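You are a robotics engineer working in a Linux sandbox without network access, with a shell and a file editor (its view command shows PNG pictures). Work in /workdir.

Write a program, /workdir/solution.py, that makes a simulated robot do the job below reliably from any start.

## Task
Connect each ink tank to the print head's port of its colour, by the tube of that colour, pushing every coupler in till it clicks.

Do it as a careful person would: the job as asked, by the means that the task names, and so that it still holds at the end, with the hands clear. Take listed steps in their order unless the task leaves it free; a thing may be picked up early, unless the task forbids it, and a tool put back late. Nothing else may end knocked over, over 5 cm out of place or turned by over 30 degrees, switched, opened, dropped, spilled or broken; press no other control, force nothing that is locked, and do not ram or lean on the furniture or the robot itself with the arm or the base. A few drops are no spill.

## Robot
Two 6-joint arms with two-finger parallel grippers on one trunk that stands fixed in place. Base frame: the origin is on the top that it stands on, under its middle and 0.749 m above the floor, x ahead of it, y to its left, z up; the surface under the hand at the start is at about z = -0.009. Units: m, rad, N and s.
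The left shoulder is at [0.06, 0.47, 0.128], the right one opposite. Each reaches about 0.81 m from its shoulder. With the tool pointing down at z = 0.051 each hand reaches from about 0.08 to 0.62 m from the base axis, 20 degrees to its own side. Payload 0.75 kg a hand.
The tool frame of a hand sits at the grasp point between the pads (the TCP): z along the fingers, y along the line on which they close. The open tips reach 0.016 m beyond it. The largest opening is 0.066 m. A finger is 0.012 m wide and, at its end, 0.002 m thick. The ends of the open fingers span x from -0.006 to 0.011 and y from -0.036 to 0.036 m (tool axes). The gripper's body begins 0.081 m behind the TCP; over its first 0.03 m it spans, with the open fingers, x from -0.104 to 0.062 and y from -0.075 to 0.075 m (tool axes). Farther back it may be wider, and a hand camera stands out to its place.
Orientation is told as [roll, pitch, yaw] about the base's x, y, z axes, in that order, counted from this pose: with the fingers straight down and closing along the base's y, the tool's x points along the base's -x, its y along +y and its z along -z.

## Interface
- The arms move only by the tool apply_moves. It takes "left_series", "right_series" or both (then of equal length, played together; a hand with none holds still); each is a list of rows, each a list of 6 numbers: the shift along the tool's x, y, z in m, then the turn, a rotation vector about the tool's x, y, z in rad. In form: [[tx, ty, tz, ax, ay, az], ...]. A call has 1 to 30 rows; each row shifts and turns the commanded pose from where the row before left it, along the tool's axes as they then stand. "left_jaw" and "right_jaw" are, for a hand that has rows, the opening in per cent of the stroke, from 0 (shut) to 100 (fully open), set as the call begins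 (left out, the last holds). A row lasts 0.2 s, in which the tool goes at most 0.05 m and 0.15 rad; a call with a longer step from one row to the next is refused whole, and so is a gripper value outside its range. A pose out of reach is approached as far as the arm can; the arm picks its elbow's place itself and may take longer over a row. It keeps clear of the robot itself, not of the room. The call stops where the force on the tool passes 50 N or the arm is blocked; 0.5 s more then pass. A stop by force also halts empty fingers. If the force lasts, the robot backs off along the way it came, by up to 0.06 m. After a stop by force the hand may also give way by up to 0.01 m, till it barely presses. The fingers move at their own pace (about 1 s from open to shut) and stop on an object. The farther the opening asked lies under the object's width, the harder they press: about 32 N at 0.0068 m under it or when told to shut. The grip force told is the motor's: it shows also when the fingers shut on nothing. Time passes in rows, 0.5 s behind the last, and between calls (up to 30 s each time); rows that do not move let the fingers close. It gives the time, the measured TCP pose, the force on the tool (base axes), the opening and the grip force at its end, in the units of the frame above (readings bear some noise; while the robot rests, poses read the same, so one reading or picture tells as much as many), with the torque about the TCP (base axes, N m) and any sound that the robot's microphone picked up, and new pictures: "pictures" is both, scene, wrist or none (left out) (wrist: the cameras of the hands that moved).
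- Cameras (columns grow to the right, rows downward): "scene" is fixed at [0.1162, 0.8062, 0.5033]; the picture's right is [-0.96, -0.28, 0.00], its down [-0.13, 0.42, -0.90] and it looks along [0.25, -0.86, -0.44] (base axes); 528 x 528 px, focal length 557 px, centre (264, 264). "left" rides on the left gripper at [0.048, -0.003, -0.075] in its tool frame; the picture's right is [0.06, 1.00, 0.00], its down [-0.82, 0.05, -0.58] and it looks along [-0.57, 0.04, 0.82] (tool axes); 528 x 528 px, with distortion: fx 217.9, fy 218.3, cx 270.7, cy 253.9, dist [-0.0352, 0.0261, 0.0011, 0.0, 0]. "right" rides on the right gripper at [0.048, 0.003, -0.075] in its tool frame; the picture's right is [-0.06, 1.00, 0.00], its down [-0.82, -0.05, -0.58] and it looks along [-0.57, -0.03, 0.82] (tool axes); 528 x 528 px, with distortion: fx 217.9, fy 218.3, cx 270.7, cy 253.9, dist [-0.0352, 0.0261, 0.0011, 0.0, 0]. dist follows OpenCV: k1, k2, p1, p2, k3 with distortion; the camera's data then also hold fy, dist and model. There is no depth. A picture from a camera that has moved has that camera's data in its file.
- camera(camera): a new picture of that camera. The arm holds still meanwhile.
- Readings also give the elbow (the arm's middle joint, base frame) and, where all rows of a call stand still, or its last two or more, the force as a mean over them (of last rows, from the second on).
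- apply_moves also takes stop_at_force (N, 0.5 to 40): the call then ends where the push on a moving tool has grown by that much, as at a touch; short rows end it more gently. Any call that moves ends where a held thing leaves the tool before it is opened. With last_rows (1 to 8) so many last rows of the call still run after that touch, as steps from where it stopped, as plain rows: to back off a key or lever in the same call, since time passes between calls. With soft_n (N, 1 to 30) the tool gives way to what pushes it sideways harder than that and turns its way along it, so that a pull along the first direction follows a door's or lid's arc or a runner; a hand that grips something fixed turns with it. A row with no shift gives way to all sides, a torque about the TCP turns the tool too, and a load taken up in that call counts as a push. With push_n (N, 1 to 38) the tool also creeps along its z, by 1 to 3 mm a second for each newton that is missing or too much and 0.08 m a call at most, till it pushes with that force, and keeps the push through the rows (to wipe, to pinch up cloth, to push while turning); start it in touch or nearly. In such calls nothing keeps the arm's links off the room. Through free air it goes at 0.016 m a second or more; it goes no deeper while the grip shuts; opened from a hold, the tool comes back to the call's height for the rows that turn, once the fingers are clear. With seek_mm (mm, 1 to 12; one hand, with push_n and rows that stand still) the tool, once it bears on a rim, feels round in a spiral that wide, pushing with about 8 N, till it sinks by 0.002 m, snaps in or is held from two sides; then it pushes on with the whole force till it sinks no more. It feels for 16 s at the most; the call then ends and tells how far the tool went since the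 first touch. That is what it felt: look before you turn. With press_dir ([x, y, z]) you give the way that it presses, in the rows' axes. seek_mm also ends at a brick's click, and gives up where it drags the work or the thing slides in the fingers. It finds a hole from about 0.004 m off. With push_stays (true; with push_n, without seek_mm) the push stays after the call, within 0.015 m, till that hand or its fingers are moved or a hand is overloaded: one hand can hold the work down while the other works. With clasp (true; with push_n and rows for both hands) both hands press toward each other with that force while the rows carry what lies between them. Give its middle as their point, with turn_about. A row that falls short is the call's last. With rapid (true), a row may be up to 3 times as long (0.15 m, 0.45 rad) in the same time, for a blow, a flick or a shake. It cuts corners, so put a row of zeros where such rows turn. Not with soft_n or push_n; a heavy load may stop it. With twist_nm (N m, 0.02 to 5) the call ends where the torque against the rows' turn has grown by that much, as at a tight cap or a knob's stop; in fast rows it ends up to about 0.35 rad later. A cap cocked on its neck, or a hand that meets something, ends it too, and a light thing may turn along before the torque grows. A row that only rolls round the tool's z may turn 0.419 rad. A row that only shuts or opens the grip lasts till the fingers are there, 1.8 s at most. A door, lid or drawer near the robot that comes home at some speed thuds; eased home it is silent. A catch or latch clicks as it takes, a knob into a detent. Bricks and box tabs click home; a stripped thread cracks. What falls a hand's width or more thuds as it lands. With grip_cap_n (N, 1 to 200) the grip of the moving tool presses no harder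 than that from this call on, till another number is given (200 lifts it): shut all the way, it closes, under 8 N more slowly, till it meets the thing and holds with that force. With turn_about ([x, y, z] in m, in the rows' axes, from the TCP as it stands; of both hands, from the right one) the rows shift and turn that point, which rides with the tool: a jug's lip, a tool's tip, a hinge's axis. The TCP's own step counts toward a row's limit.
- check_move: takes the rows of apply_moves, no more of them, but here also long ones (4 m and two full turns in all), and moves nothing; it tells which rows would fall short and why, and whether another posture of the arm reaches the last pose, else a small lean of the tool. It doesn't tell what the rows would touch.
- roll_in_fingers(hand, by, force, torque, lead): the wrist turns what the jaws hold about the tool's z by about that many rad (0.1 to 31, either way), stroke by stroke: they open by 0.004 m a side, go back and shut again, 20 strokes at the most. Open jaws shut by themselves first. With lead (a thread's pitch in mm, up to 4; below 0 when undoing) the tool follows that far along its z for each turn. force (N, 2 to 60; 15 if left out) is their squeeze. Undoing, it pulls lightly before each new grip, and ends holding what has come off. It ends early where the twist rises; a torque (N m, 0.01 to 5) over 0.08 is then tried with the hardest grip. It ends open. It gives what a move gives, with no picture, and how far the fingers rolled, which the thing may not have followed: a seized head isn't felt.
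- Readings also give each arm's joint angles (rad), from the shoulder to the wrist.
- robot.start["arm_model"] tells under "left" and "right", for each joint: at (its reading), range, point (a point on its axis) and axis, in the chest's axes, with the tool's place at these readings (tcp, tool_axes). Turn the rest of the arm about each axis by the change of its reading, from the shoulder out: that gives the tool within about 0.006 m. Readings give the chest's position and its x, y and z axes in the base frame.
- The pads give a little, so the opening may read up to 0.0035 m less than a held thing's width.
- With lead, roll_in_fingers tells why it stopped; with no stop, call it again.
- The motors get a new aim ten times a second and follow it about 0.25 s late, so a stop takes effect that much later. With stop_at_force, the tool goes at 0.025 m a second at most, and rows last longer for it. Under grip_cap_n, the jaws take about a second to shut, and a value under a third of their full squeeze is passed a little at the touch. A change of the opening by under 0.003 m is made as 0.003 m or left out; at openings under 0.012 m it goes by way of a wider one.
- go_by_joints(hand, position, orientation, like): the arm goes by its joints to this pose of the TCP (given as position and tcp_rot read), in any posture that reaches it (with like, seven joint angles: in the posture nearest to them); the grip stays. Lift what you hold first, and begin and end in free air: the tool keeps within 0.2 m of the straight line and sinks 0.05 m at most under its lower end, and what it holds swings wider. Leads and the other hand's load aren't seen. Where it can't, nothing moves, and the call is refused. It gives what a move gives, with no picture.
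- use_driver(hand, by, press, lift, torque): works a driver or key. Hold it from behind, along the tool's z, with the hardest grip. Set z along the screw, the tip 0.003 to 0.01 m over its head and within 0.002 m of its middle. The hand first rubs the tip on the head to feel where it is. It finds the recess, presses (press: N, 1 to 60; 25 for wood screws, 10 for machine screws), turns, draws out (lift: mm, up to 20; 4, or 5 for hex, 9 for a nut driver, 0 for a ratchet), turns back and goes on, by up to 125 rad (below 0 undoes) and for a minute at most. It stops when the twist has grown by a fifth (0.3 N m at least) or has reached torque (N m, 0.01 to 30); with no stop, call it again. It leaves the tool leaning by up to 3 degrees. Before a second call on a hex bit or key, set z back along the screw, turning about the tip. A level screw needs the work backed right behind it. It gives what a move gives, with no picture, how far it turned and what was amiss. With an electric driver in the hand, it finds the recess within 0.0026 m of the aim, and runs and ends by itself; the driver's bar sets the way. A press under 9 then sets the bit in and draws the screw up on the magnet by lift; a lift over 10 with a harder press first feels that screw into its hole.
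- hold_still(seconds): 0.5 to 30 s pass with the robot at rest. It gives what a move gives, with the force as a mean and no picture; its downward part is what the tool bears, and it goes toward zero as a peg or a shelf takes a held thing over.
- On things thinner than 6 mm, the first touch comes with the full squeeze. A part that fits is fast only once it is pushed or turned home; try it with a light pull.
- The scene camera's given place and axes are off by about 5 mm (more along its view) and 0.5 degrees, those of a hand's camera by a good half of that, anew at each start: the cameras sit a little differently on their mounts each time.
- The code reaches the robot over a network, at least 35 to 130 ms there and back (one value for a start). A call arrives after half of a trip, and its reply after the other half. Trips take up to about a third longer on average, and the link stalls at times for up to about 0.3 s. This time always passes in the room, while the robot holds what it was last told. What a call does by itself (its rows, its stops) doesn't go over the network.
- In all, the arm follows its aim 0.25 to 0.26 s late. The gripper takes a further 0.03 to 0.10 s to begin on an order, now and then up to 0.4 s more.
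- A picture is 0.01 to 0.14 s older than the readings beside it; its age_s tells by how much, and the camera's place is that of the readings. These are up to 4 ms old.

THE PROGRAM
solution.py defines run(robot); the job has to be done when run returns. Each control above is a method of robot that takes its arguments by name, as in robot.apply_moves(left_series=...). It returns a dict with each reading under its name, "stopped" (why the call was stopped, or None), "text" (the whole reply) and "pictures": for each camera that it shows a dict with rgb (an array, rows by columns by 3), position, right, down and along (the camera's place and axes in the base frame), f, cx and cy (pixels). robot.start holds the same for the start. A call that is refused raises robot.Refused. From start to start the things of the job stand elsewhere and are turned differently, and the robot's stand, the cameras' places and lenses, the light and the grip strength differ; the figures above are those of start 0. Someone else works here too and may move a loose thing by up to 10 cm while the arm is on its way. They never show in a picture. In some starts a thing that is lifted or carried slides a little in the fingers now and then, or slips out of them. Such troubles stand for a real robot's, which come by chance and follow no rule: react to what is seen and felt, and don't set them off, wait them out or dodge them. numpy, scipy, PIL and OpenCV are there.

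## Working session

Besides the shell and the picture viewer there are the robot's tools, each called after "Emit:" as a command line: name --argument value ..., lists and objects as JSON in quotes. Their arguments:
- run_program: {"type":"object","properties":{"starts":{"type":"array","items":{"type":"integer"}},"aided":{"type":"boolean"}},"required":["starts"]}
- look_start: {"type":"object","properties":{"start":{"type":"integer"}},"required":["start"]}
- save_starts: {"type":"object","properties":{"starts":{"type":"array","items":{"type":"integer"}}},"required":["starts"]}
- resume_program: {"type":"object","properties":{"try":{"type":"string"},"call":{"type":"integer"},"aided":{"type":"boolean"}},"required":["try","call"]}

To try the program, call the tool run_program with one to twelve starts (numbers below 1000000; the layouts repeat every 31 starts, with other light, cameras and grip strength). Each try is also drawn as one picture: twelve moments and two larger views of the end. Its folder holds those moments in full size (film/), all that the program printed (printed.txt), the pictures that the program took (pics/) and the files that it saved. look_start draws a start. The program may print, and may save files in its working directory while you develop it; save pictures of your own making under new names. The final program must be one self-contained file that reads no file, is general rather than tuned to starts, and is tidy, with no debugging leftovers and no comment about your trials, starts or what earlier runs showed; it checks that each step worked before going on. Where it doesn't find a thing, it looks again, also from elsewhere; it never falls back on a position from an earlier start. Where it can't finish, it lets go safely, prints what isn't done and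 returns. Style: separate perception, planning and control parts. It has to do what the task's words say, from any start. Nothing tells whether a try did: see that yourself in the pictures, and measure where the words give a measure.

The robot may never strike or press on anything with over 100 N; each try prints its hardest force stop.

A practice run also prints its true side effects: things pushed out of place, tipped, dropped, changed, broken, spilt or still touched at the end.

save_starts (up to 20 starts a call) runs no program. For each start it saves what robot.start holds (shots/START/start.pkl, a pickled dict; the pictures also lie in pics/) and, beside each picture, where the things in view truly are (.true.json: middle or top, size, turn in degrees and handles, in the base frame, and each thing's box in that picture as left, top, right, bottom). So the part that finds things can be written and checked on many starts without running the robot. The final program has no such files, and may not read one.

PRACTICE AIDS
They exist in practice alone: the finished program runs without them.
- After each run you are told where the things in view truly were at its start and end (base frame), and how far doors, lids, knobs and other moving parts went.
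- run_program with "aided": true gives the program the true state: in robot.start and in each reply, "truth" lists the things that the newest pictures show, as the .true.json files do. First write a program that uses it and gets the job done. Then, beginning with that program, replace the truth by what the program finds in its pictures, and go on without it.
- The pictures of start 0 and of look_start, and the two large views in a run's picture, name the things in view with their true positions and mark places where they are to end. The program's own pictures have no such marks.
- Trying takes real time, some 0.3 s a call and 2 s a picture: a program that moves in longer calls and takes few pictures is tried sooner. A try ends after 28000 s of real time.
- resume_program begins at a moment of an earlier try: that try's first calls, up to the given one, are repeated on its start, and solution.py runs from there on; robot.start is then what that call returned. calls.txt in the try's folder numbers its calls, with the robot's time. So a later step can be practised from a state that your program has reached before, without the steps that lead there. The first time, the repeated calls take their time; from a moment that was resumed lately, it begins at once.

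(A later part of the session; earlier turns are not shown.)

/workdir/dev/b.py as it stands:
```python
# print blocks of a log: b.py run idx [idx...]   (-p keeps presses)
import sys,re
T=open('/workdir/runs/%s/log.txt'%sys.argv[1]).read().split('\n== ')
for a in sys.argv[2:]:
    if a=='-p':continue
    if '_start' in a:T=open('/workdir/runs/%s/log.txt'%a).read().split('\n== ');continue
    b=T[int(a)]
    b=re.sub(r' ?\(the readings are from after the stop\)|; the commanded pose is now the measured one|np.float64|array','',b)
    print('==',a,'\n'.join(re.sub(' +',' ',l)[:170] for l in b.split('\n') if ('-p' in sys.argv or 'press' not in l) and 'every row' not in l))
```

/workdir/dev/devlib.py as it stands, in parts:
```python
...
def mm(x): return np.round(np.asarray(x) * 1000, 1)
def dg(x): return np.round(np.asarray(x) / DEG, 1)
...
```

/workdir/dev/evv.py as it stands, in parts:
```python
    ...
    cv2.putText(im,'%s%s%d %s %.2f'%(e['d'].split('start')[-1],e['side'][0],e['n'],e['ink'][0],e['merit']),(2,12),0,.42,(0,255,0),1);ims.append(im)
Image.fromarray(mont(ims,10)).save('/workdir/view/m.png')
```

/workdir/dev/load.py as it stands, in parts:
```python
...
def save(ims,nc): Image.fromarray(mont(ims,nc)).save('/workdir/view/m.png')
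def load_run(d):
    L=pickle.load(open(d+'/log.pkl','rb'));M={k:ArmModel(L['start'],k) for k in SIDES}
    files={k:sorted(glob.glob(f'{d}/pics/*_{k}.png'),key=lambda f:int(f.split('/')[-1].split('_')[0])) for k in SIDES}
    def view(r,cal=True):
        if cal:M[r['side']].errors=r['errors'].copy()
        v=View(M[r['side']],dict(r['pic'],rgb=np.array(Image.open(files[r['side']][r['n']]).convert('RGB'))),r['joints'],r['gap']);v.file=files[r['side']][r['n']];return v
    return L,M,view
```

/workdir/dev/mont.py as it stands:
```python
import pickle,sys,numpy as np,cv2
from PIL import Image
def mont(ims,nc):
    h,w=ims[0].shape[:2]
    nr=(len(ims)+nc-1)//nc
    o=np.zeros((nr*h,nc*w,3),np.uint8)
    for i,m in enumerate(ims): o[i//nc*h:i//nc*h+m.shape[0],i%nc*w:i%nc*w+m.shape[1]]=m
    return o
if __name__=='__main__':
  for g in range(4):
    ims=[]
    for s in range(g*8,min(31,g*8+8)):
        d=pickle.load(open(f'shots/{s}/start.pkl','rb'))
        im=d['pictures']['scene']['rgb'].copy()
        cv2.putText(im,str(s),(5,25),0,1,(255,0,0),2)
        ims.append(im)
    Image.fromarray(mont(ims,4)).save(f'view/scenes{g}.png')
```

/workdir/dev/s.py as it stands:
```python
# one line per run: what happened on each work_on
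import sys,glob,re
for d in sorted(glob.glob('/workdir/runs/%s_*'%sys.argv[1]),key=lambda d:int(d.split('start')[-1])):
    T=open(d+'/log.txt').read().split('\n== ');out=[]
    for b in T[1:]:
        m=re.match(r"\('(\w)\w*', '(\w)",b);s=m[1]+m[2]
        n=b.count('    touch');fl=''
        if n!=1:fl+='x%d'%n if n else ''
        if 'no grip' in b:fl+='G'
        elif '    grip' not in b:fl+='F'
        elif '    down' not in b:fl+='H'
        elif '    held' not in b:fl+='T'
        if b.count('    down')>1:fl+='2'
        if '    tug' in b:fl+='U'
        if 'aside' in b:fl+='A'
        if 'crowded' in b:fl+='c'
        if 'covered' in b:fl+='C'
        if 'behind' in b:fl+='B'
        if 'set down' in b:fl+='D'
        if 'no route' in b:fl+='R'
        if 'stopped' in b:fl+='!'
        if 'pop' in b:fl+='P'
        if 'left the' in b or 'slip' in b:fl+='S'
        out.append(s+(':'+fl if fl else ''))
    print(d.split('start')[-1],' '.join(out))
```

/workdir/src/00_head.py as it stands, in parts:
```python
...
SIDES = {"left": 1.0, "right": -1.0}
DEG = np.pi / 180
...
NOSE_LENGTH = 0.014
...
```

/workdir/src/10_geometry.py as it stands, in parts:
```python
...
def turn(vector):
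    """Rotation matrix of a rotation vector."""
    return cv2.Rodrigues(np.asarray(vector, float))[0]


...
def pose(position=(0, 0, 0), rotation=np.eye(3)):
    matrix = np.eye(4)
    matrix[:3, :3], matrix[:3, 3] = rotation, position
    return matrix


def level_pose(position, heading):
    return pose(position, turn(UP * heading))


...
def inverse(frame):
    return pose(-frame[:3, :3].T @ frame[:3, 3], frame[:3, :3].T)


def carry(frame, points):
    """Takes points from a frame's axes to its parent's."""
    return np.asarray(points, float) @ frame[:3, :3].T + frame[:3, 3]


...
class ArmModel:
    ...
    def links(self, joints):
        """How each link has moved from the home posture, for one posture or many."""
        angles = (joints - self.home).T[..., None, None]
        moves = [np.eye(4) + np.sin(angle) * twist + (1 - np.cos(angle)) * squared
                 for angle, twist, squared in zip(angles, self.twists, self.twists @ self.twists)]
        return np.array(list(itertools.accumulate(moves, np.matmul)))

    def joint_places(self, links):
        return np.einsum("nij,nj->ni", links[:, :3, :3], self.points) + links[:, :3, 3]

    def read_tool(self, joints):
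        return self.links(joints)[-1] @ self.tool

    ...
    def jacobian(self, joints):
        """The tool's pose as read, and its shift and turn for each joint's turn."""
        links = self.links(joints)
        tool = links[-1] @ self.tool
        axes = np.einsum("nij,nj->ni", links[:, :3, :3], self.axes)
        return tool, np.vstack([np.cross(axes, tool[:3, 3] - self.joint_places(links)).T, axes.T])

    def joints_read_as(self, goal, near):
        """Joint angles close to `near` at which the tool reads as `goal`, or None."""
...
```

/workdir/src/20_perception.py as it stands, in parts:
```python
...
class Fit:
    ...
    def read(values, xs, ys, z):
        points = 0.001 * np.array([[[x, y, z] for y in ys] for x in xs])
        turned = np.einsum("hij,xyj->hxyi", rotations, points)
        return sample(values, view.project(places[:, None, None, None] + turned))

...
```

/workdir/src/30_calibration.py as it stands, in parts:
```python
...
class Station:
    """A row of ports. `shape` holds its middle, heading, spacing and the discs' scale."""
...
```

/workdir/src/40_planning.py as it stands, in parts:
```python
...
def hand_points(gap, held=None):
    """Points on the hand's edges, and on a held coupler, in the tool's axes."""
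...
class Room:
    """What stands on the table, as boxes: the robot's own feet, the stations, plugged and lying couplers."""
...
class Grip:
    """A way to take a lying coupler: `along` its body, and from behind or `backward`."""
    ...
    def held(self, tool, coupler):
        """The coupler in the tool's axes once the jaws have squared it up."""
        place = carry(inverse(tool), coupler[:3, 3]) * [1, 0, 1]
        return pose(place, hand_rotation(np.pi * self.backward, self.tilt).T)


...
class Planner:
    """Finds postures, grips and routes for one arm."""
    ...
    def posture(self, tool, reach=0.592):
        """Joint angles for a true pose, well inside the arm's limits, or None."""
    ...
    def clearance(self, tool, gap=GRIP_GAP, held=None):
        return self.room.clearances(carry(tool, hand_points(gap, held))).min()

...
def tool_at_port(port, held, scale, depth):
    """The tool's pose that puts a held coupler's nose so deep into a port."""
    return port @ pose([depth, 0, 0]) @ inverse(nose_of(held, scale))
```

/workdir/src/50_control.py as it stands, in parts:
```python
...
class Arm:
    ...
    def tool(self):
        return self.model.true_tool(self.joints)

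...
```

Emit:
run_program --starts '[17,23,24,28,30,45]'

```text
start 17: the program ran to its end; ended at 937 s after 475 calls; force stops 0; side effects: none; picture: runs/020_start17/film.png
truly, at the start (base frame, m): magenta ink tube middle [0.15, 0.097, -0.003]; magenta coupler middle [0.2, 0.353, 0.001], turned 5.0 degrees; magenta coupler middle [0.15, -0.16, 0.001], turned 115.0 degrees; black ink tube middle [0.271, 0.067, -0.003]; black coupler middle [0.258, 0.326, 0.006], turned 135.0 degrees; black coupler middle [0.28, -0.192, 0.001], turned 119.0 degrees; cyan ink tube middle [0.367, 0.238, -0.003]; cyan coupler middle [0.363, 0.5, 0.001], turned 78.0 degrees; cyan coupler middle [0.403, -0.02, 0.001], turned 108.0 degrees; yellow ink tube middle [0.327, 0.157, -0.002]; yellow coupler middle [0.22, 0.37, 0.003], turned 14.0 degrees; yellow coupler middle [0.376, -0.096, 0.002], turned -175.0 degrees
truly, at the end (base frame, m): magenta ink tube middle [0.328, 0.17, 0.025]; magenta coupler middle [0.397, 0.376, 0.04], turned -170.0 degrees; magenta coupler middle [0.441, -0.009, 0.04], turned 104.0 degrees; black ink tube middle [0.3, 0.134, 0.013]; black coupler middle [0.409, 0.275, 0.04], turned 66.0 degrees; black coupler middle [0.436, 0.032, 0.04], turned -87.0 degrees; cyan ink tube middle [0.314, 0.237, 0.013]; cyan coupler middle [0.391, 0.427, 0.04], turned 56.0 degrees; cyan coupler middle [0.432, 0.073, 0.039], turned -93.0 degrees; yellow ink tube middle [0.297, 0.194, 0.014]; yellow coupler middle [0.402, 0.325, 0.04], turned 44.0 degrees; yellow coupler middle [0.426, 0.115, 0.039], turned -88.0 degrees

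start 23: the program ran to its end; ended at 566 s after 284 calls; force stops 0; side effects: none; picture: runs/020_start23/film.png
truly, at the start (base frame, m): magenta ink tube middle [0.171, 0.011, -0.001]; magenta coupler middle [0.21, 0.271, 0.004], turned 77.0 degrees; magenta coupler middle [0.125, -0.249, 0.004], turned 87.0 degrees; black ink tube middle [0.323, 0.154, -0.001]; black coupler middle [0.255, 0.409, 0.004], turned 143.0 degrees; black coupler middle [0.385, -0.103, 0.004], turned 106.0 degrees; cyan ink tube middle [0.289, 0.071, -0.001]; cyan coupler middle [0.271, 0.329, 0.004], turned 81.0 degrees; cyan coupler middle [0.332, -0.181, 0.004], turned 123.0 degrees; yellow ink tube middle [0.318, 0.067, 0.004]; yellow coupler middle [0.351, 0.289, 0.004], turned -145.0 degrees; yellow coupler middle [0.426, -0.157, 0.004], turned -69.0 degrees
truly, at the end (base frame, m): magenta ink tube middle [0.311, 0.072, 0.031]; magenta coupler middle [0.385, 0.277, 0.044], turned 20.0 degrees; magenta coupler middle [0.419, -0.113, 0.044], turned -115.0 degrees; black ink tube middle [0.282, 0.037, 0.016]; black coupler middle [0.395, 0.171, 0.044], turned 66.0 degrees; black coupler middle [0.416, -0.07, 0.044], turned 89.0 degrees; cyan ink tube middle [0.294, 0.141, 0.025]; cyan coupler middle [0.381, 0.33, 0.044], turned 75.0 degrees; cyan coupler middle [0.412, -0.027, 0.044], turned 73.0 degrees; yellow ink tube middle [0.28, 0.079, 0.018]; yellow coupler middle [0.39, 0.224, 0.044], turned 38.0 degrees; yellow coupler middle [0.409, 0.016, 0.044], turned 151.0 degrees; table sign middle [0.614, 0.644, 0.048], turned -71.0 degrees

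start 24: the program ran to its end; ended at 684 s after 353 calls; force stops 0; side effects: none; picture: runs/020_start24/film.png
truly, at the start (base frame, m): magenta ink tube middle [0.219, 0.087, -0.004]; magenta coupler middle [0.194, 0.338, -0.001], turned -161.0 degrees; magenta coupler middle [0.215, -0.175, -0.001], turned 23.0 degrees; black ink tube middle [0.254, 0.024, -0.004]; black coupler middle [0.187, 0.276, 0.0], turned -65.0 degrees; black coupler middle [0.29, -0.237, -0.001], turned 102.0 degrees; cyan ink tube middle [0.444, -0.02, -0.005]; cyan coupler middle [0.438, 0.244, -0.001], turned 75.0 degrees; cyan coupler middle [0.45, -0.284, -0.001], turned 84.0 degrees; yellow ink tube middle [0.399, -0.089, -0.005]; yellow coupler middle [0.4, 0.169, -0.001], turned -44.0 degrees; yellow coupler middle [0.379, -0.35, -0.001], turned 112.0 degrees
truly, at the end (base frame, m): magenta ink tube middle [0.347, 0.012, 0.026]; magenta coupler middle [0.439, 0.209, 0.039], turned 67.0 degrees; magenta coupler middle [0.44, -0.181, 0.039], turned 7.0 degrees; black ink tube middle [0.314, -0.024, 0.014]; black coupler middle [0.439, 0.105, 0.039], turned 79.0 degrees; black coupler middle [0.441, -0.138, 0.039], turned 158.0 degrees; cyan ink tube middle [0.336, 0.08, 0.016]; cyan coupler middle [0.437, 0.261, 0.039], turned 56.0 degrees; cyan coupler middle [0.441, -0.096, 0.038], turned 165.0 degrees; yellow ink tube middle [0.313, 0.035, 0.011]; yellow coupler middle [0.439, 0.157, 0.039], turned 74.0 degrees; yellow coupler middle [0.44, -0.053, 0.039], turned 121.0 degrees; leaf print fabric bolt middle [0.691, -0.483, 0.017], turned -3.0 degrees

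start 28: the program ran to its end; ended at 589 s after 320 calls; force stops 0; side effects: none; picture: runs/020_start28/film.png
truly, at the start (base frame, m): magenta ink tube middle [0.126, -0.076, -0.005]; magenta coupler middle [0.094, 0.186, -0.001], turned 71.0 degrees; magenta coupler middle [0.141, -0.34, -0.001], turned 90.0 degrees; black ink tube middle [0.275, -0.085, -0.004]; black coupler middle [0.307, 0.176, -0.001], turned -95.0 degrees; black coupler middle [0.185, -0.324, -0.001], turned 12.0 degrees; cyan ink tube middle [0.311, 0.113, -0.005]; cyan coupler middle [0.398, 0.34, -0.001], turned 11.0 degrees; cyan coupler middle [0.357, -0.135, -0.001], turned 104.0 degrees; yellow ink tube middle [0.387, -0.103, -0.005]; yellow coupler middle [0.407, 0.158, -0.001], turned 78.0 degrees; yellow coupler middle [0.308, -0.353, -0.001], turned -134.0 degrees
truly, at the end (base frame, m): magenta ink tube middle [0.32, 0.006, 0.029]; magenta coupler middle [0.424, 0.199, 0.041], turned 153.0 degrees; magenta coupler middle [0.398, -0.194, 0.04], turned 87.0 degrees; black ink tube middle [0.283, -0.028, 0.014]; black coupler middle [0.418, 0.091, 0.04], turned 39.0 degrees; black coupler middle [0.401, -0.15, 0.04], turned 92.0 degrees; cyan ink tube middle [0.313, 0.079, 0.016]; cyan coupler middle [0.428, 0.252, 0.04], turned -3.0 degrees; cyan coupler middle [0.403, -0.106, 0.04], turned 135.0 degrees; yellow ink tube middle [0.294, 0.022, 0.013]; yellow coupler middle [0.421, 0.145, 0.04], turned 76.0 degrees; yellow coupler middle [0.407, -0.062, 0.04], turned 112.0 degrees; leaf print fabric bolt middle [0.627, -0.512, 0.016], turned -7.0 degrees

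start 30: the program ran to its end; ended at 609 s after 311 calls; force stops 0; side effects: none; picture: runs/020_start30/film.png
truly, at the start (base frame, m): magenta ink tube middle [0.116, -0.012, 0.001]; magenta coupler middle [0.089, 0.242, 0.005], turned 91.0 degrees; magenta coupler middle [0.029, -0.244, 0.005], turned 22.0 degrees; black ink tube middle [0.171, 0.137, 0.002]; black coupler middle [0.16, 0.385, 0.005], turned 120.0 degrees; black coupler middle [0.096, -0.11, 0.005], turned -114.0 degrees; cyan ink tube middle [0.319, 0.159, 0.001]; cyan coupler middle [0.38, 0.409, 0.005], turned 33.0 degrees; cyan coupler middle [0.329, -0.102, 0.005], turned 90.0 degrees; yellow ink tube middle [0.296, -0.015, 0.001]; yellow coupler middle [0.282, 0.247, 0.005], turned 100.0 degrees; yellow coupler middle [0.37, -0.249, 0.005], turned 59.0 degrees; leaf print fabric bolt middle [0.54, -0.449, 0.021], turned -10.0 degrees
truly, at the end (base frame, m): magenta ink tube middle [0.26, 0.084, 0.032]; magenta coupler middle [0.373, 0.269, 0.045], turned -121.0 degrees; magenta coupler middle [0.329, -0.118, 0.045], turned 84.0 degrees; black ink tube middle [0.223, 0.065, 0.019]; black coupler middle [0.361, 0.166, 0.045], turned 37.0 degrees; black coupler middle [0.334, -0.076, 0.045], turned 83.0 degrees; cyan ink tube middle [0.27, 0.148, 0.021]; cyan coupler middle [0.378, 0.32, 0.045], turned 62.0 degrees; cyan coupler middle [0.338, -0.034, 0.044], turned -166.0 degrees; yellow ink tube middle [0.238, 0.085, 0.019]; yellow coupler middle [0.367, 0.217, 0.045], turned 21.0 degrees; yellow coupler middle [0.343, 0.007, 0.045], turned 110.0 degrees; leaf print fabric bolt middle [0.54, -0.449, 0.021], turned -10.0 degrees; table sign middle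 [0.669, 0.583, 0.049], turned -83.0 degrees

start 45: the program ran to its end; ended at 597 s after 336 calls; force stops 0; side effects: none; picture: runs/020_start45/film.png
truly, at the start (base frame, m): magenta ink tube middle [0.141, -0.132, -0.003]; magenta coupler middle [0.031, 0.1, 0.001], turned -177.0 degrees; magenta coupler middle [0.282, -0.326, 0.002], turned -74.0 degrees; black ink tube middle [0.171, -0.041, -0.003]; black coupler middle [0.185, 0.209, 0.001], turned -36.0 degrees; black coupler middle [0.23, -0.295, 0.001], turned -83.0 degrees; cyan ink tube middle [0.333, -0.086, -0.003]; cyan coupler middle [0.283, 0.17, 0.002], turned -76.0 degrees; cyan coupler middle [0.31, -0.342, 0.001], turned 43.0 degrees; yellow ink tube middle [0.339, 0.042, -0.003]; yellow coupler middle [0.225, 0.273, 0.001], turned -95.0 degrees; yellow coupler middle [0.402, -0.201, 0.001], turned 26.0 degrees
truly, at the end (base frame, m): magenta ink tube middle [0.302, 0.003, 0.03]; magenta coupler middle [0.368, 0.211, 0.041], turned -118.0 degrees; magenta coupler middle [0.412, -0.175, 0.04], turned -119.0 degrees; black ink tube middle [0.27, -0.032, 0.015]; black coupler middle [0.38, 0.109, 0.04], turned 85.0 degrees; black coupler middle [0.407, -0.133, 0.041], turned 15.0 degrees; cyan ink tube middle [0.28, 0.07, 0.017]; cyan coupler middle [0.363, 0.262, 0.04], turned -70.0 degrees; cyan coupler middle [0.403, -0.091, 0.04], turned -146.0 degrees; yellow ink tube middle [0.269, 0.066, 0.017]; yellow coupler middle [0.374, 0.161, 0.041], turned 119.0 degrees; yellow coupler middle [0.398, -0.049, 0.04], turned -157.0 degrees; table sign middle [0.584, 0.585, 0.045], turned -70.0 degrees
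```

```bash
cd /workdir && python3 dev/s.py 020; cat runs/020_*/printed.txt; grep -h "!" runs/020_*/log.txt | cut -c1-150; python3 dev/p.py 020 | cut -c1-300; grep -c rock runs/020_*/log.txt | tr '\n' ' '
cat > dev/fr.py <<'EOF'
exec(open('/workdir/dev/load.py').read())
def moves(d,side):
    L,M,view=load_run(d);m=M[side];R=[r for r in L['rec'] if r['kind']=='move' and r['side']==side]
    # true commanded pose, integrated in tool space
    out=[];cmd=None;q0=None
    for r in R:
        Tb=m.read_tool(r['before']);Ta=m.read_tool(r['aim'])
        if cmd is None:cmd=Tb;q0=r['before']
        cmd=cmd@inverse(Tb)@Ta
        qa=m.joints_read_as(cmd,r['aim'])
        _,J=m.jacobian(r['joints']);tau=-np.r_[r['force'],r['moment']]@J
        out.append(dict(r,tau=tau,cmd=qa,dq=r['joints']-q0));q0=r['joints']
        if any('stopped' in e for e in r['extra']):cmd=m.read_tool(r['joints'])
    return out,m
if __name__=='__main__':
    np.set_printoptions(precision=2,linewidth=250)
    O,m=moves('/workdir/runs/'+sys.argv[1],sys.argv[2])
    for o in O:
        if float(sys.argv[3])<o['t']<float(sys.argv[4]):print('%.0f'%o['t'],o['tag'][:4],'dq',np.round(o['dq'][[0,1,2,4]]*1e3).astype(int),'cmd-q',np.round((o['cmd']-o['joints'])[[0,1,2,4]]*1e3).astype(int),'lead',np.round((o['aim']-o['joints'])[[0,1,2,4]]*1e3).astype(int),'tau',o['tau'][[0,1,2,4]])
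EOF
python3 dev/fr.py 020_start17 right 110 170
```

```text
17 rc:T rc:T lc rc:2D ry:D rc:x4 rc:FB rc:FB ry:D ly ry:D ry:D rb lb:c ry:GU rm lm ry ry:FB
23 ry:2D ly ry:x2 lb rb rc lc rm lm
24 rc:D rc rc:FB!S rc:FB lc:G lc:GUD ry ly lc rb lb lm rm:x2
28 rc rc:FB ry ly:D ly lb:c lc rb:x2 rm lm:D lm
30 rc:2D ry ry:FB ly lc rc lb rb rm:x22 lm
45 ry:2D ry ry:FB rc lc:c lc:FB ly lb lb:FB rb rm lm:2D lm
   ! 227.6 right latch ['stopped in row 1 (right hand): the held thing left the tool; the commanded pose is now the measured one']
40 15
depth at snap [ 9.5  9.7 11.2 12.2 13.  15.  16.2 16.3]
depth before [ 3.8  5.4  7.1  8.1  9.3 11.2 11.6 11.8]
aside before [0.  0.2 0.5 1.1 1.5 2.2 2.5 2.5]
force [ 9.   9.   9.  11.  11.  15.  16.2 17. ] [14.6 15.2 20.1 23.6 29.3 34.1 38.7 40.6]
touch ok [[-1.3 -0.1  0.3  0.9  1.4]
 [-1.2 -0.4  0.1  0.2  1.3]
 [-1.3 -0.7 -0.3  0.1  0.5]]
touch miss [-3.2  1.9 -1.5] [-0.5  0.7  1.1] [-0.1 -0.4  0.9] [ 0.7 -0.3  0.8] [0.2 1.3 4.2] [-2.2 -0.3 -0.1] [ 0.5 -0.7  0.4] [-0.6  0.2  2.7]
020_start17 18 30.3 7:5.1/-2.1/11 9:6.6/-2.5/24 11:7.1/-2.5/28 13:7.4/-2.4/23 15:8.2/-2.3/30 17:9.9/-1.8/39
020_start24 2 33.2 7:3.5/-1.7/16 9:4.0/-1.7/27 11:5.3/-1.4/31 13:5.4/-1.4/32 15:5.9/-1.4/41
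020_start28 1 21.3 7:4.4/-1.9/17 9:5.6/-1.7/29 11:6.5/-1.9/29 13:8.1/-1.6/38
020_start30 2 33.4 7:9.4/-3.4/15 9:10.8/-3.3/26 11:13.1/-3.4/33
020_start45 2 21.9 7:4.9/0.8/13 9:5.8/0.9/21 11:12.8/3.8/17
020_start45 5 21.8 7:4.0/1.4/14 9:6.9/2.5/22 11:12.5/3.7/21
020_start45 8 22.3 7:6.0/0.8/14 9:9.1/1.2/21 11:16.6/3.0/21
runs/020_start17/log.txt:5 runs/020_start23/log.txt:2 runs/020_start24/log.txt:2 runs/020_start28/log.txt:2 runs/020_start30/log.txt:0 runs/020_start45/log.txt:1 115 tabl dq [  73  140 -151  -93] cmd-q [-6  1 -7 -5] lead [ 2  9 -6 -6] tau [ 0.19 -0.38 -2.18 -1.4 ]
118 tabl dq [-482 -229  194   88] cmd-q [ -6 -16   4   7] lead [ 9 -7 -1 10] tau [-0.15  0.01  1.97  1.39]
122 tabl dq [-246  -30    9  -12] cmd-q [-10 -15   4  -2] lead [ -5 -13   6  -7] tau [-0.29 -0.23  1.28  0.89]
125 tabl dq [ 428  -28   -3 -234] cmd-q [-15 -18  -8  -7] lead [ -8 -13  -6  -9] tau [ 0.08 -0.81 -0.82 -0.17]
160 find dq [ 241  794 -690 -201] cmd-q [ -1   3 -10 -10] lead [  6   9 -11  -9] tau [-0.14 -0.11 -2.1  -1.71]
162 hove dq [ 1  1  0 -3] cmd-q [ -2   2 -10  -8] lead [ 1 13 -8  1] tau [ 0.3  -1.04 -2.68 -1.76]
168 hove dq [ 143  589 -739  601] cmd-q [  0 -37  24 -14] lead [  1 -32  42 -15] tau [-0.87  1.18  2.01  1.8 ]
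```

```bash
cd /workdir && python3 dev/b.py 020_start17 1 2 4 5 6 7 9 11 12 | grep -v "disc\|saw\|depth"; cat > /tmp/f2.py <<'EOF'
__name__='x'
exec(open('/workdir/dev/fr.py').read())
np.set_printoptions(precision=2,linewidth=250)
for st in (17,24,45):
  for side in SIDES:
    O,m=moves('/workdir/runs/020_start%d'%st,side)
    # differences between consecutive short moves
    X=[];Y=[];F=[]
    for a,b in zip(O,O[1:]):
        if np.abs(b['dq']).max()>0.15 or b['tag']=='plug' and b['rows']>20 or a['cmd'] is None or b['cmd'] is None or np.linalg.norm(b['force'])>15 or np.linalg.norm(a['force'])>15:continue
        T,J=m.jacobian(b['joints']);dF=b['force']-a['force'];dM=b['moment']-a['moment']
        w=T[:3,:3]@[0,0,-0.2]
        X.append([-dF@J[:3],-dM@J[3:],-np.cross(w,dF)@J[3:]]);Y.append(b['cmd']-b['joints']-a['cmd']+a['joints'])
    X=np.array(X);Y=np.array(Y);s=''
    for j in (0,1,2):
        c=np.linalg.lstsq(X[:,:,j],Y[:,j],rcond=None)[0];s+=' j%d %s sd %.1f->%.1f'%(j,c*1e3,1e3*Y[:,j].std(),1e3*np.median(abs(Y[:,j]-X[:,:,j]@c))*1.48)
    print(st,side,len(X),s)
EOF
python3 /tmp/f2.py
```

```text
== 1 ('right', 'cyan') t 125 views 13 13
 grip 20.0 10.0 False clear 14.3
 down [-1.6 3.4 -8.4] [-0.4 0.6 0.3] [ -8.8 -11.6 0.5]
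 gap -9.7 29.8
== 2 ('right', 'cyan') t 182 views 13 15
 grip 20.0 18.0 False clear 19.5
 down [-0.9 4.2 -5.8] [-0.4 0.3 0.3] [-5.8 -9.7 0.2]
 gap -8.6 30.1
== 4 ('right', 'cyan') t 263 views 17 17
 grip 20.0 26.0 False clear 19.9
 down [-1.6 0.1 -0.7] [-0.2 -0.1 -0. ] [-5. -9.7 1.3]
 down [-0.7 0.8 -0.3] [-0.3 -0. -0.1] [-3.4 -8.3 1.2]
 gap 2.4 29.6
 held [ 1.2 -0.4 -3.3] [-2. 0.2 -0.2] 0.90 0.54 6.0
 set down None
== 5 ('right', 'yellow') t 293 views 17 20
 grip 26.0 0.0 False clear 9.7
 down [-2. -0.4 -4.1] [-0.1 0.4 0.2] [1.1 2.6 2.1]
 gap -0.7 29.8
 held [ 1. 0.1 -2.2] [ 0.2 -0.2 -0.2] 0.98 0.31 0.0
 held [0.2 0.4 0.1] [-0.5 -6.1 -0.2] 0.78 0.36 0.0
 set down (([ 351.2, -116.3, 0.9]), (-80.0))
== 6 ('right', 'cyan') t 332 views 17 24
 grip 26.0 18.0 False clear 26.2
 down [ 0.2 1.5 -2.9] [-0.1 0.3 0. ] [ -6.2 -10.8 0.6]
 gap 0.7 30.3
 held [ 0.3 -0.6 -1.4] [-2.4 1.3 0.7] 0.83 0.57 6.0
 held [-2.1 -0.8 2.5] [-1.7 -5.4 -1.1] 0.78 0.50 6.0
 near [-6.4 -0.2 -0.5]
 touch [-3.2 1.9 -1.5]
 held [ 1.5 -0.5 -2.7] [-2.4 0.3 -0.6] 0.76 0.51 4.2
 near [-5.7 0.5 -0.1]
 touch [-0.5 0.7 1.1]
 rock
 held [-0.5 -0.3 -1.8] [-1.6 1.5 -0.9] 0.66 0.62 3.1
 near [-5.7 -0. -1.4]
 touch [-0.1 -0.4 0.9]
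 held [-0. -0.1 -2.1] [-2. -1.5 -0.1] 0.78 0.60 1.9
 near [-5.5 0.5 -0.4]
 touch [ 0.7 -0.3 0.8]
 seat cyan [-6.3 -0.1 0.1] [-4.9 3.7 1.1] 0.93 0.49 54
== 7 ('right', 'cyan') t 423 views 17 32
 seat cyan [-9.3 0.1 -0.1] [ 8.8 -0.9 1.4] 0.93 0.40 56
 behind 16.0
== 9 ('right', 'yellow') t 460 views 17 36
 grip 26.0 0.0 False clear 49.8
 down [-0.5 0.2 -0.7] [0.3 0.2 0.1] [1.2 1.7 2.8]
 gap 3.1 29.9
 held [ 1.6 0.1 -0.9] [-1.7 -1.3 0. ] 0.90 0.43 24.8
 set down (([ 325.8, -140.5, 0.9]), (-80.0))
== 11 ('right', 'yellow') t 537 views 21 39
 grip 26.0 0.0 False clear 73.9
 down [ 0.4 0.3 -4.9] [-0.4 0.6 -0.1] [0.6 1.3 2. ]
 gap -0.7 29.9
 held [ 1.1 0.2 -1.7] [ 0.3 -0.2 -0. ] 0.98 0.34 0.0
 set down (([ 383.5, -130.3, 0.9]), (-80.0))
== 12 ('right', 'yellow') t 568 views 21 42
 grip 26.0 0.0 False clear 33.1
 down [-1. 0.8 -0.9] [ 0.2 0.2 -0.1] [0.6 1.8 3.1]
 gap -0.7 29.5
 held [ 1.9 0.1 -2. ] [ 0.6 -0.2 -0.1] 0.98 0.40 0.0
 held [ 0.7 0.6 -0. ] [-0.4 -3.9 1.2] 0.88 0.37 0.0
 set down (([ 331.7, -103.3, 0.9]), (-80.0))
17 left 50  j0 [4.54 8.12 6.82] sd 3.4->1.8 j1 [ 7.01 -0.06  7.65] sd 9.4->4.6 j2 [4.68 3.58 3.85] sd 6.1->3.8
17 right 152  j0 [ 5.87 12.07  5.45] sd 6.2->3.1 j1 [  6.77 -15.69  11.71] sd 20.7->7.8 j2 [ 1.84  0.32 -0.17] sd 8.8->6.2
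24 left 56  j0 [5.39 7.24 0.97] sd 5.9->3.4 j1 [  6.42 -14.15   6.28] sd 10.2->7.1 j2 [ 5.75 -6.64  4.72] sd 7.2->5.1
24 right 80  j0 [ 6.31 35.85 -0.06] sd 7.6->3.8 j1 [ 5.72 -5.11  5.29] sd 12.8->5.5 j2 [ 3.59 -0.94  0.99] sd 8.3->5.3
45 left 81  j0 [5.31 4.7  8.18] sd 5.1->2.7 j1 [ 8.36 -6.06 10.33] sd 13.9->5.3 j2 [6.29 8.8  4.51] sd 8.8->3.4
45 right 71  j0 [ 5.54 13.34  5.74] sd 5.7->2.0 j1 [  5.19 -13.54   7.25] sd 10.8->5.3 j2 [ 4.45 -0.46  2.92] sd 7.2->3.9
```

```bash
cd /workdir && cat > /tmp/r.py <<'EOF'
exec(open('/workdir/dev/load.py').read())
L,M,view=load_run('/workdir/runs/020_start17')
m=M['right'];m.errors=[r for r in L['rec'] if r['kind']=='view' and r['side']=='right'][-1]['errors']
print(dg(m.errors[:6]),mm(m.errors[6:9]),m.limits.round(2).tolist())
class S: pass
S.stations=[Station(*s) for s in L['stations']];S.scale=L['general'][1]
st=min(S.stations,key=lambda s:s.shape[1]);P=Planner(m,Room(S,[],[]),L['general'][0])
for e in (0.2,0.3,0.42,0.5,0.6):
    q=np.array([0,0.5,e,0,1,0]);print(e,np.linalg.norm(carry(m.read_tool(q),[0,0,-0.2])-P.shoulder).round(4),end='; ')
print()
port=st.port('yellow');c=level_pose([.35,-.1,L['general'][0]+.007],-1.4)
for tilt in (20,26,32,38):
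  for along in (-0.002,-0.005):
    g=Grip(tilt*DEG,0,False,along);held=g.held(g.tool(c),c);s='t%d a%d'%(tilt,along*1e3)
    for roll in (0,16,32,40,48):
        r=port@pose(rotation=turn([roll*DEG,0,0]));home=tool_at_port(r,held,S.scale,NOSE_LENGTH*S.scale)
        q=P.posture(home,0.61)
        s+=' | r%d %d cl %.1f low %d %s'%(roll,1e3*np.linalg.norm(carry(home,[0,0,-0.2])-P.shoulder),1e3*P.clearance(home,.016),1e3*(carry(home,hand_points(.026))[:,2].min()-P.table),None if q is None else q[[2,4]].round(2).tolist())
    print(s)
EOF
python3 /tmp/r.py
```

```text
[ 0.7  0.4 -0.4 -0.7 -1.3 -5.9] [-2.4 -1.2 -0.6] [[-3.05, 3.05], [-1.82, 1.22], [0.03, 3.11], [-3.05, 3.05], [-1.83, 2.2], [-3.05, 3.05]]
0.2 0.6057; 0.3 0.6049; 0.42 0.602; 0.5 0.5988; 0.6 0.5934; 
t20 a-2 | r0 657 cl 4.6 low 37 None | r16 612 cl 1.3 low 33 None | r32 569 cl -15.6 low 30 [0.87, 0.75] | r40 550 cl -26.7 low 29 [1.04, 0.55] | r48 534 cl -29.7 low 28 [1.17, 0.4]
t20 a-5 | r0 656 cl 7.6 low 37 None | r16 610 cl 1.3 low 33 None | r32 567 cl -13.4 low 30 [0.89, 0.74] | r40 548 cl -24.6 low 29 [1.06, 0.54] | r48 532 cl -29.7 low 28 [1.18, 0.39]
t26 a-2 | r0 645 cl 6.2 low 37 None | r16 601 cl 6.2 low 33 None | r32 559 cl -8.4 low 30 [0.97, 0.63] | r40 541 cl -19.3 low 29 [1.12, 0.43] | r48 524 cl -22.7 low 28 None
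t26 a-5 | r0 643 cl 9.2 low 37 None | r16 599 cl 9.2 low 33 [0.44, 1.16] | r32 557 cl -8.4 low 30 [0.99, 0.63] | r40 539 cl -19.3 low 29 [1.13, 0.42] | r48 522 cl -19.7 low 28 None
t32 a-2 | r0 633 cl 5.9 low 37 None | r16 591 cl 5.9 low 33 [0.61, 1.02] | r32 551 cl 0.4 low 30 [1.04, 0.55] | r40 533 cl -7.0 low 29 [1.17, 0.34] | r48 517 cl -7.0 low 28 None
t32 a-5 | r0 632 cl 8.9 low 37 None | r16 589 cl 8.9 low 33 [0.64, 1.01] | r32 549 cl 0.4 low 30 [1.06, 0.55] | r40 531 cl -4.0 low 29 [1.19, 0.34] | r48 515 cl -4.0 low 28 None
t38 a-2 | r0 623 cl 5.6 low 37 None | r16 582 cl 5.6 low 33 [0.73, 0.93] | r32 544 cl 5.6 low 30 [1.09, 0.52] | r40 528 cl 5.6 low 29 [1.21, 0.33] | r48 513 cl 5.6 low 26 None
t38 a-5 | r0 621 cl 8.6 low 37 None | r16 581 cl 8.6 low 33 [0.75, 0.93] | r32 543 cl 8.6 low 30 [1.1, 0.51] | r40 526 cl 8.6 low 29 [1.22, 0.33] | r48 511 cl 8.6 low 26 None
```

```bash
cd /workdir && cat > /tmp/f3.py <<'EOF'
__name__='x'
exec(open('/workdir/dev/fr.py').read())
np.set_printoptions(precision=1,linewidth=250)
W=400;ims=[]
for st,side in ((17,'right'),(17,'left'),(24,'right'),(30,'right'),(45,'right')):
    O,m=moves('/workdir/runs/020_start%d'%st,side)
    row=[]
    for j in (1,2):
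        im=np.full((W,W,3),255,np.uint8)
        for v in range(-40,41,10):cv2.line(im,(0,int(W/2-v*4)),(W,int(W/2-v*4)),(200,200,200) if v else (0,0,0),1)
        for a,o in zip(O,O[1:]):
            if o['cmd'] is None or o['rows']<3 or abs(o['dq'][j])<0.004:continue
            p=o['part'][:,j];d=p[-1]-p[0]
            if abs(d)<0.002 or np.sign(d)!=np.sign(o['dq'][j]):continue
            if o['tag'] in('plug','latch') and np.linalg.norm(o['force'])>14:continue
            pl=m.joint_places(m.links(o['joints']));w=carry(m.read_tool(o['joints']),[0,0,-0.15])
            g=np.linalg.norm((w-pl[1])[:2])
            fast=abs(p[-2]-p[-3])>0.02
            cv2.circle(im,(int(g/0.65*W),int(W/2-4e3*(o['cmd']-o['joints'])[j])),3,(255,0,0) if d>0 else (0,0,255),1 if fast else -1)
        cv2.putText(im,'%d %s j%d'%(st,side,j),(5,16),0,.55,(0,0,0),1);row.append(cv2.resize(im,(300,300),interpolation=cv2.INTER_AREA))
    ims.append(np.vstack(row))
Image.fromarray(np.hstack(ims)).save('/workdir/view/m.png')
EOF
python3 /tmp/f3.py
```

```text
(no output)
```

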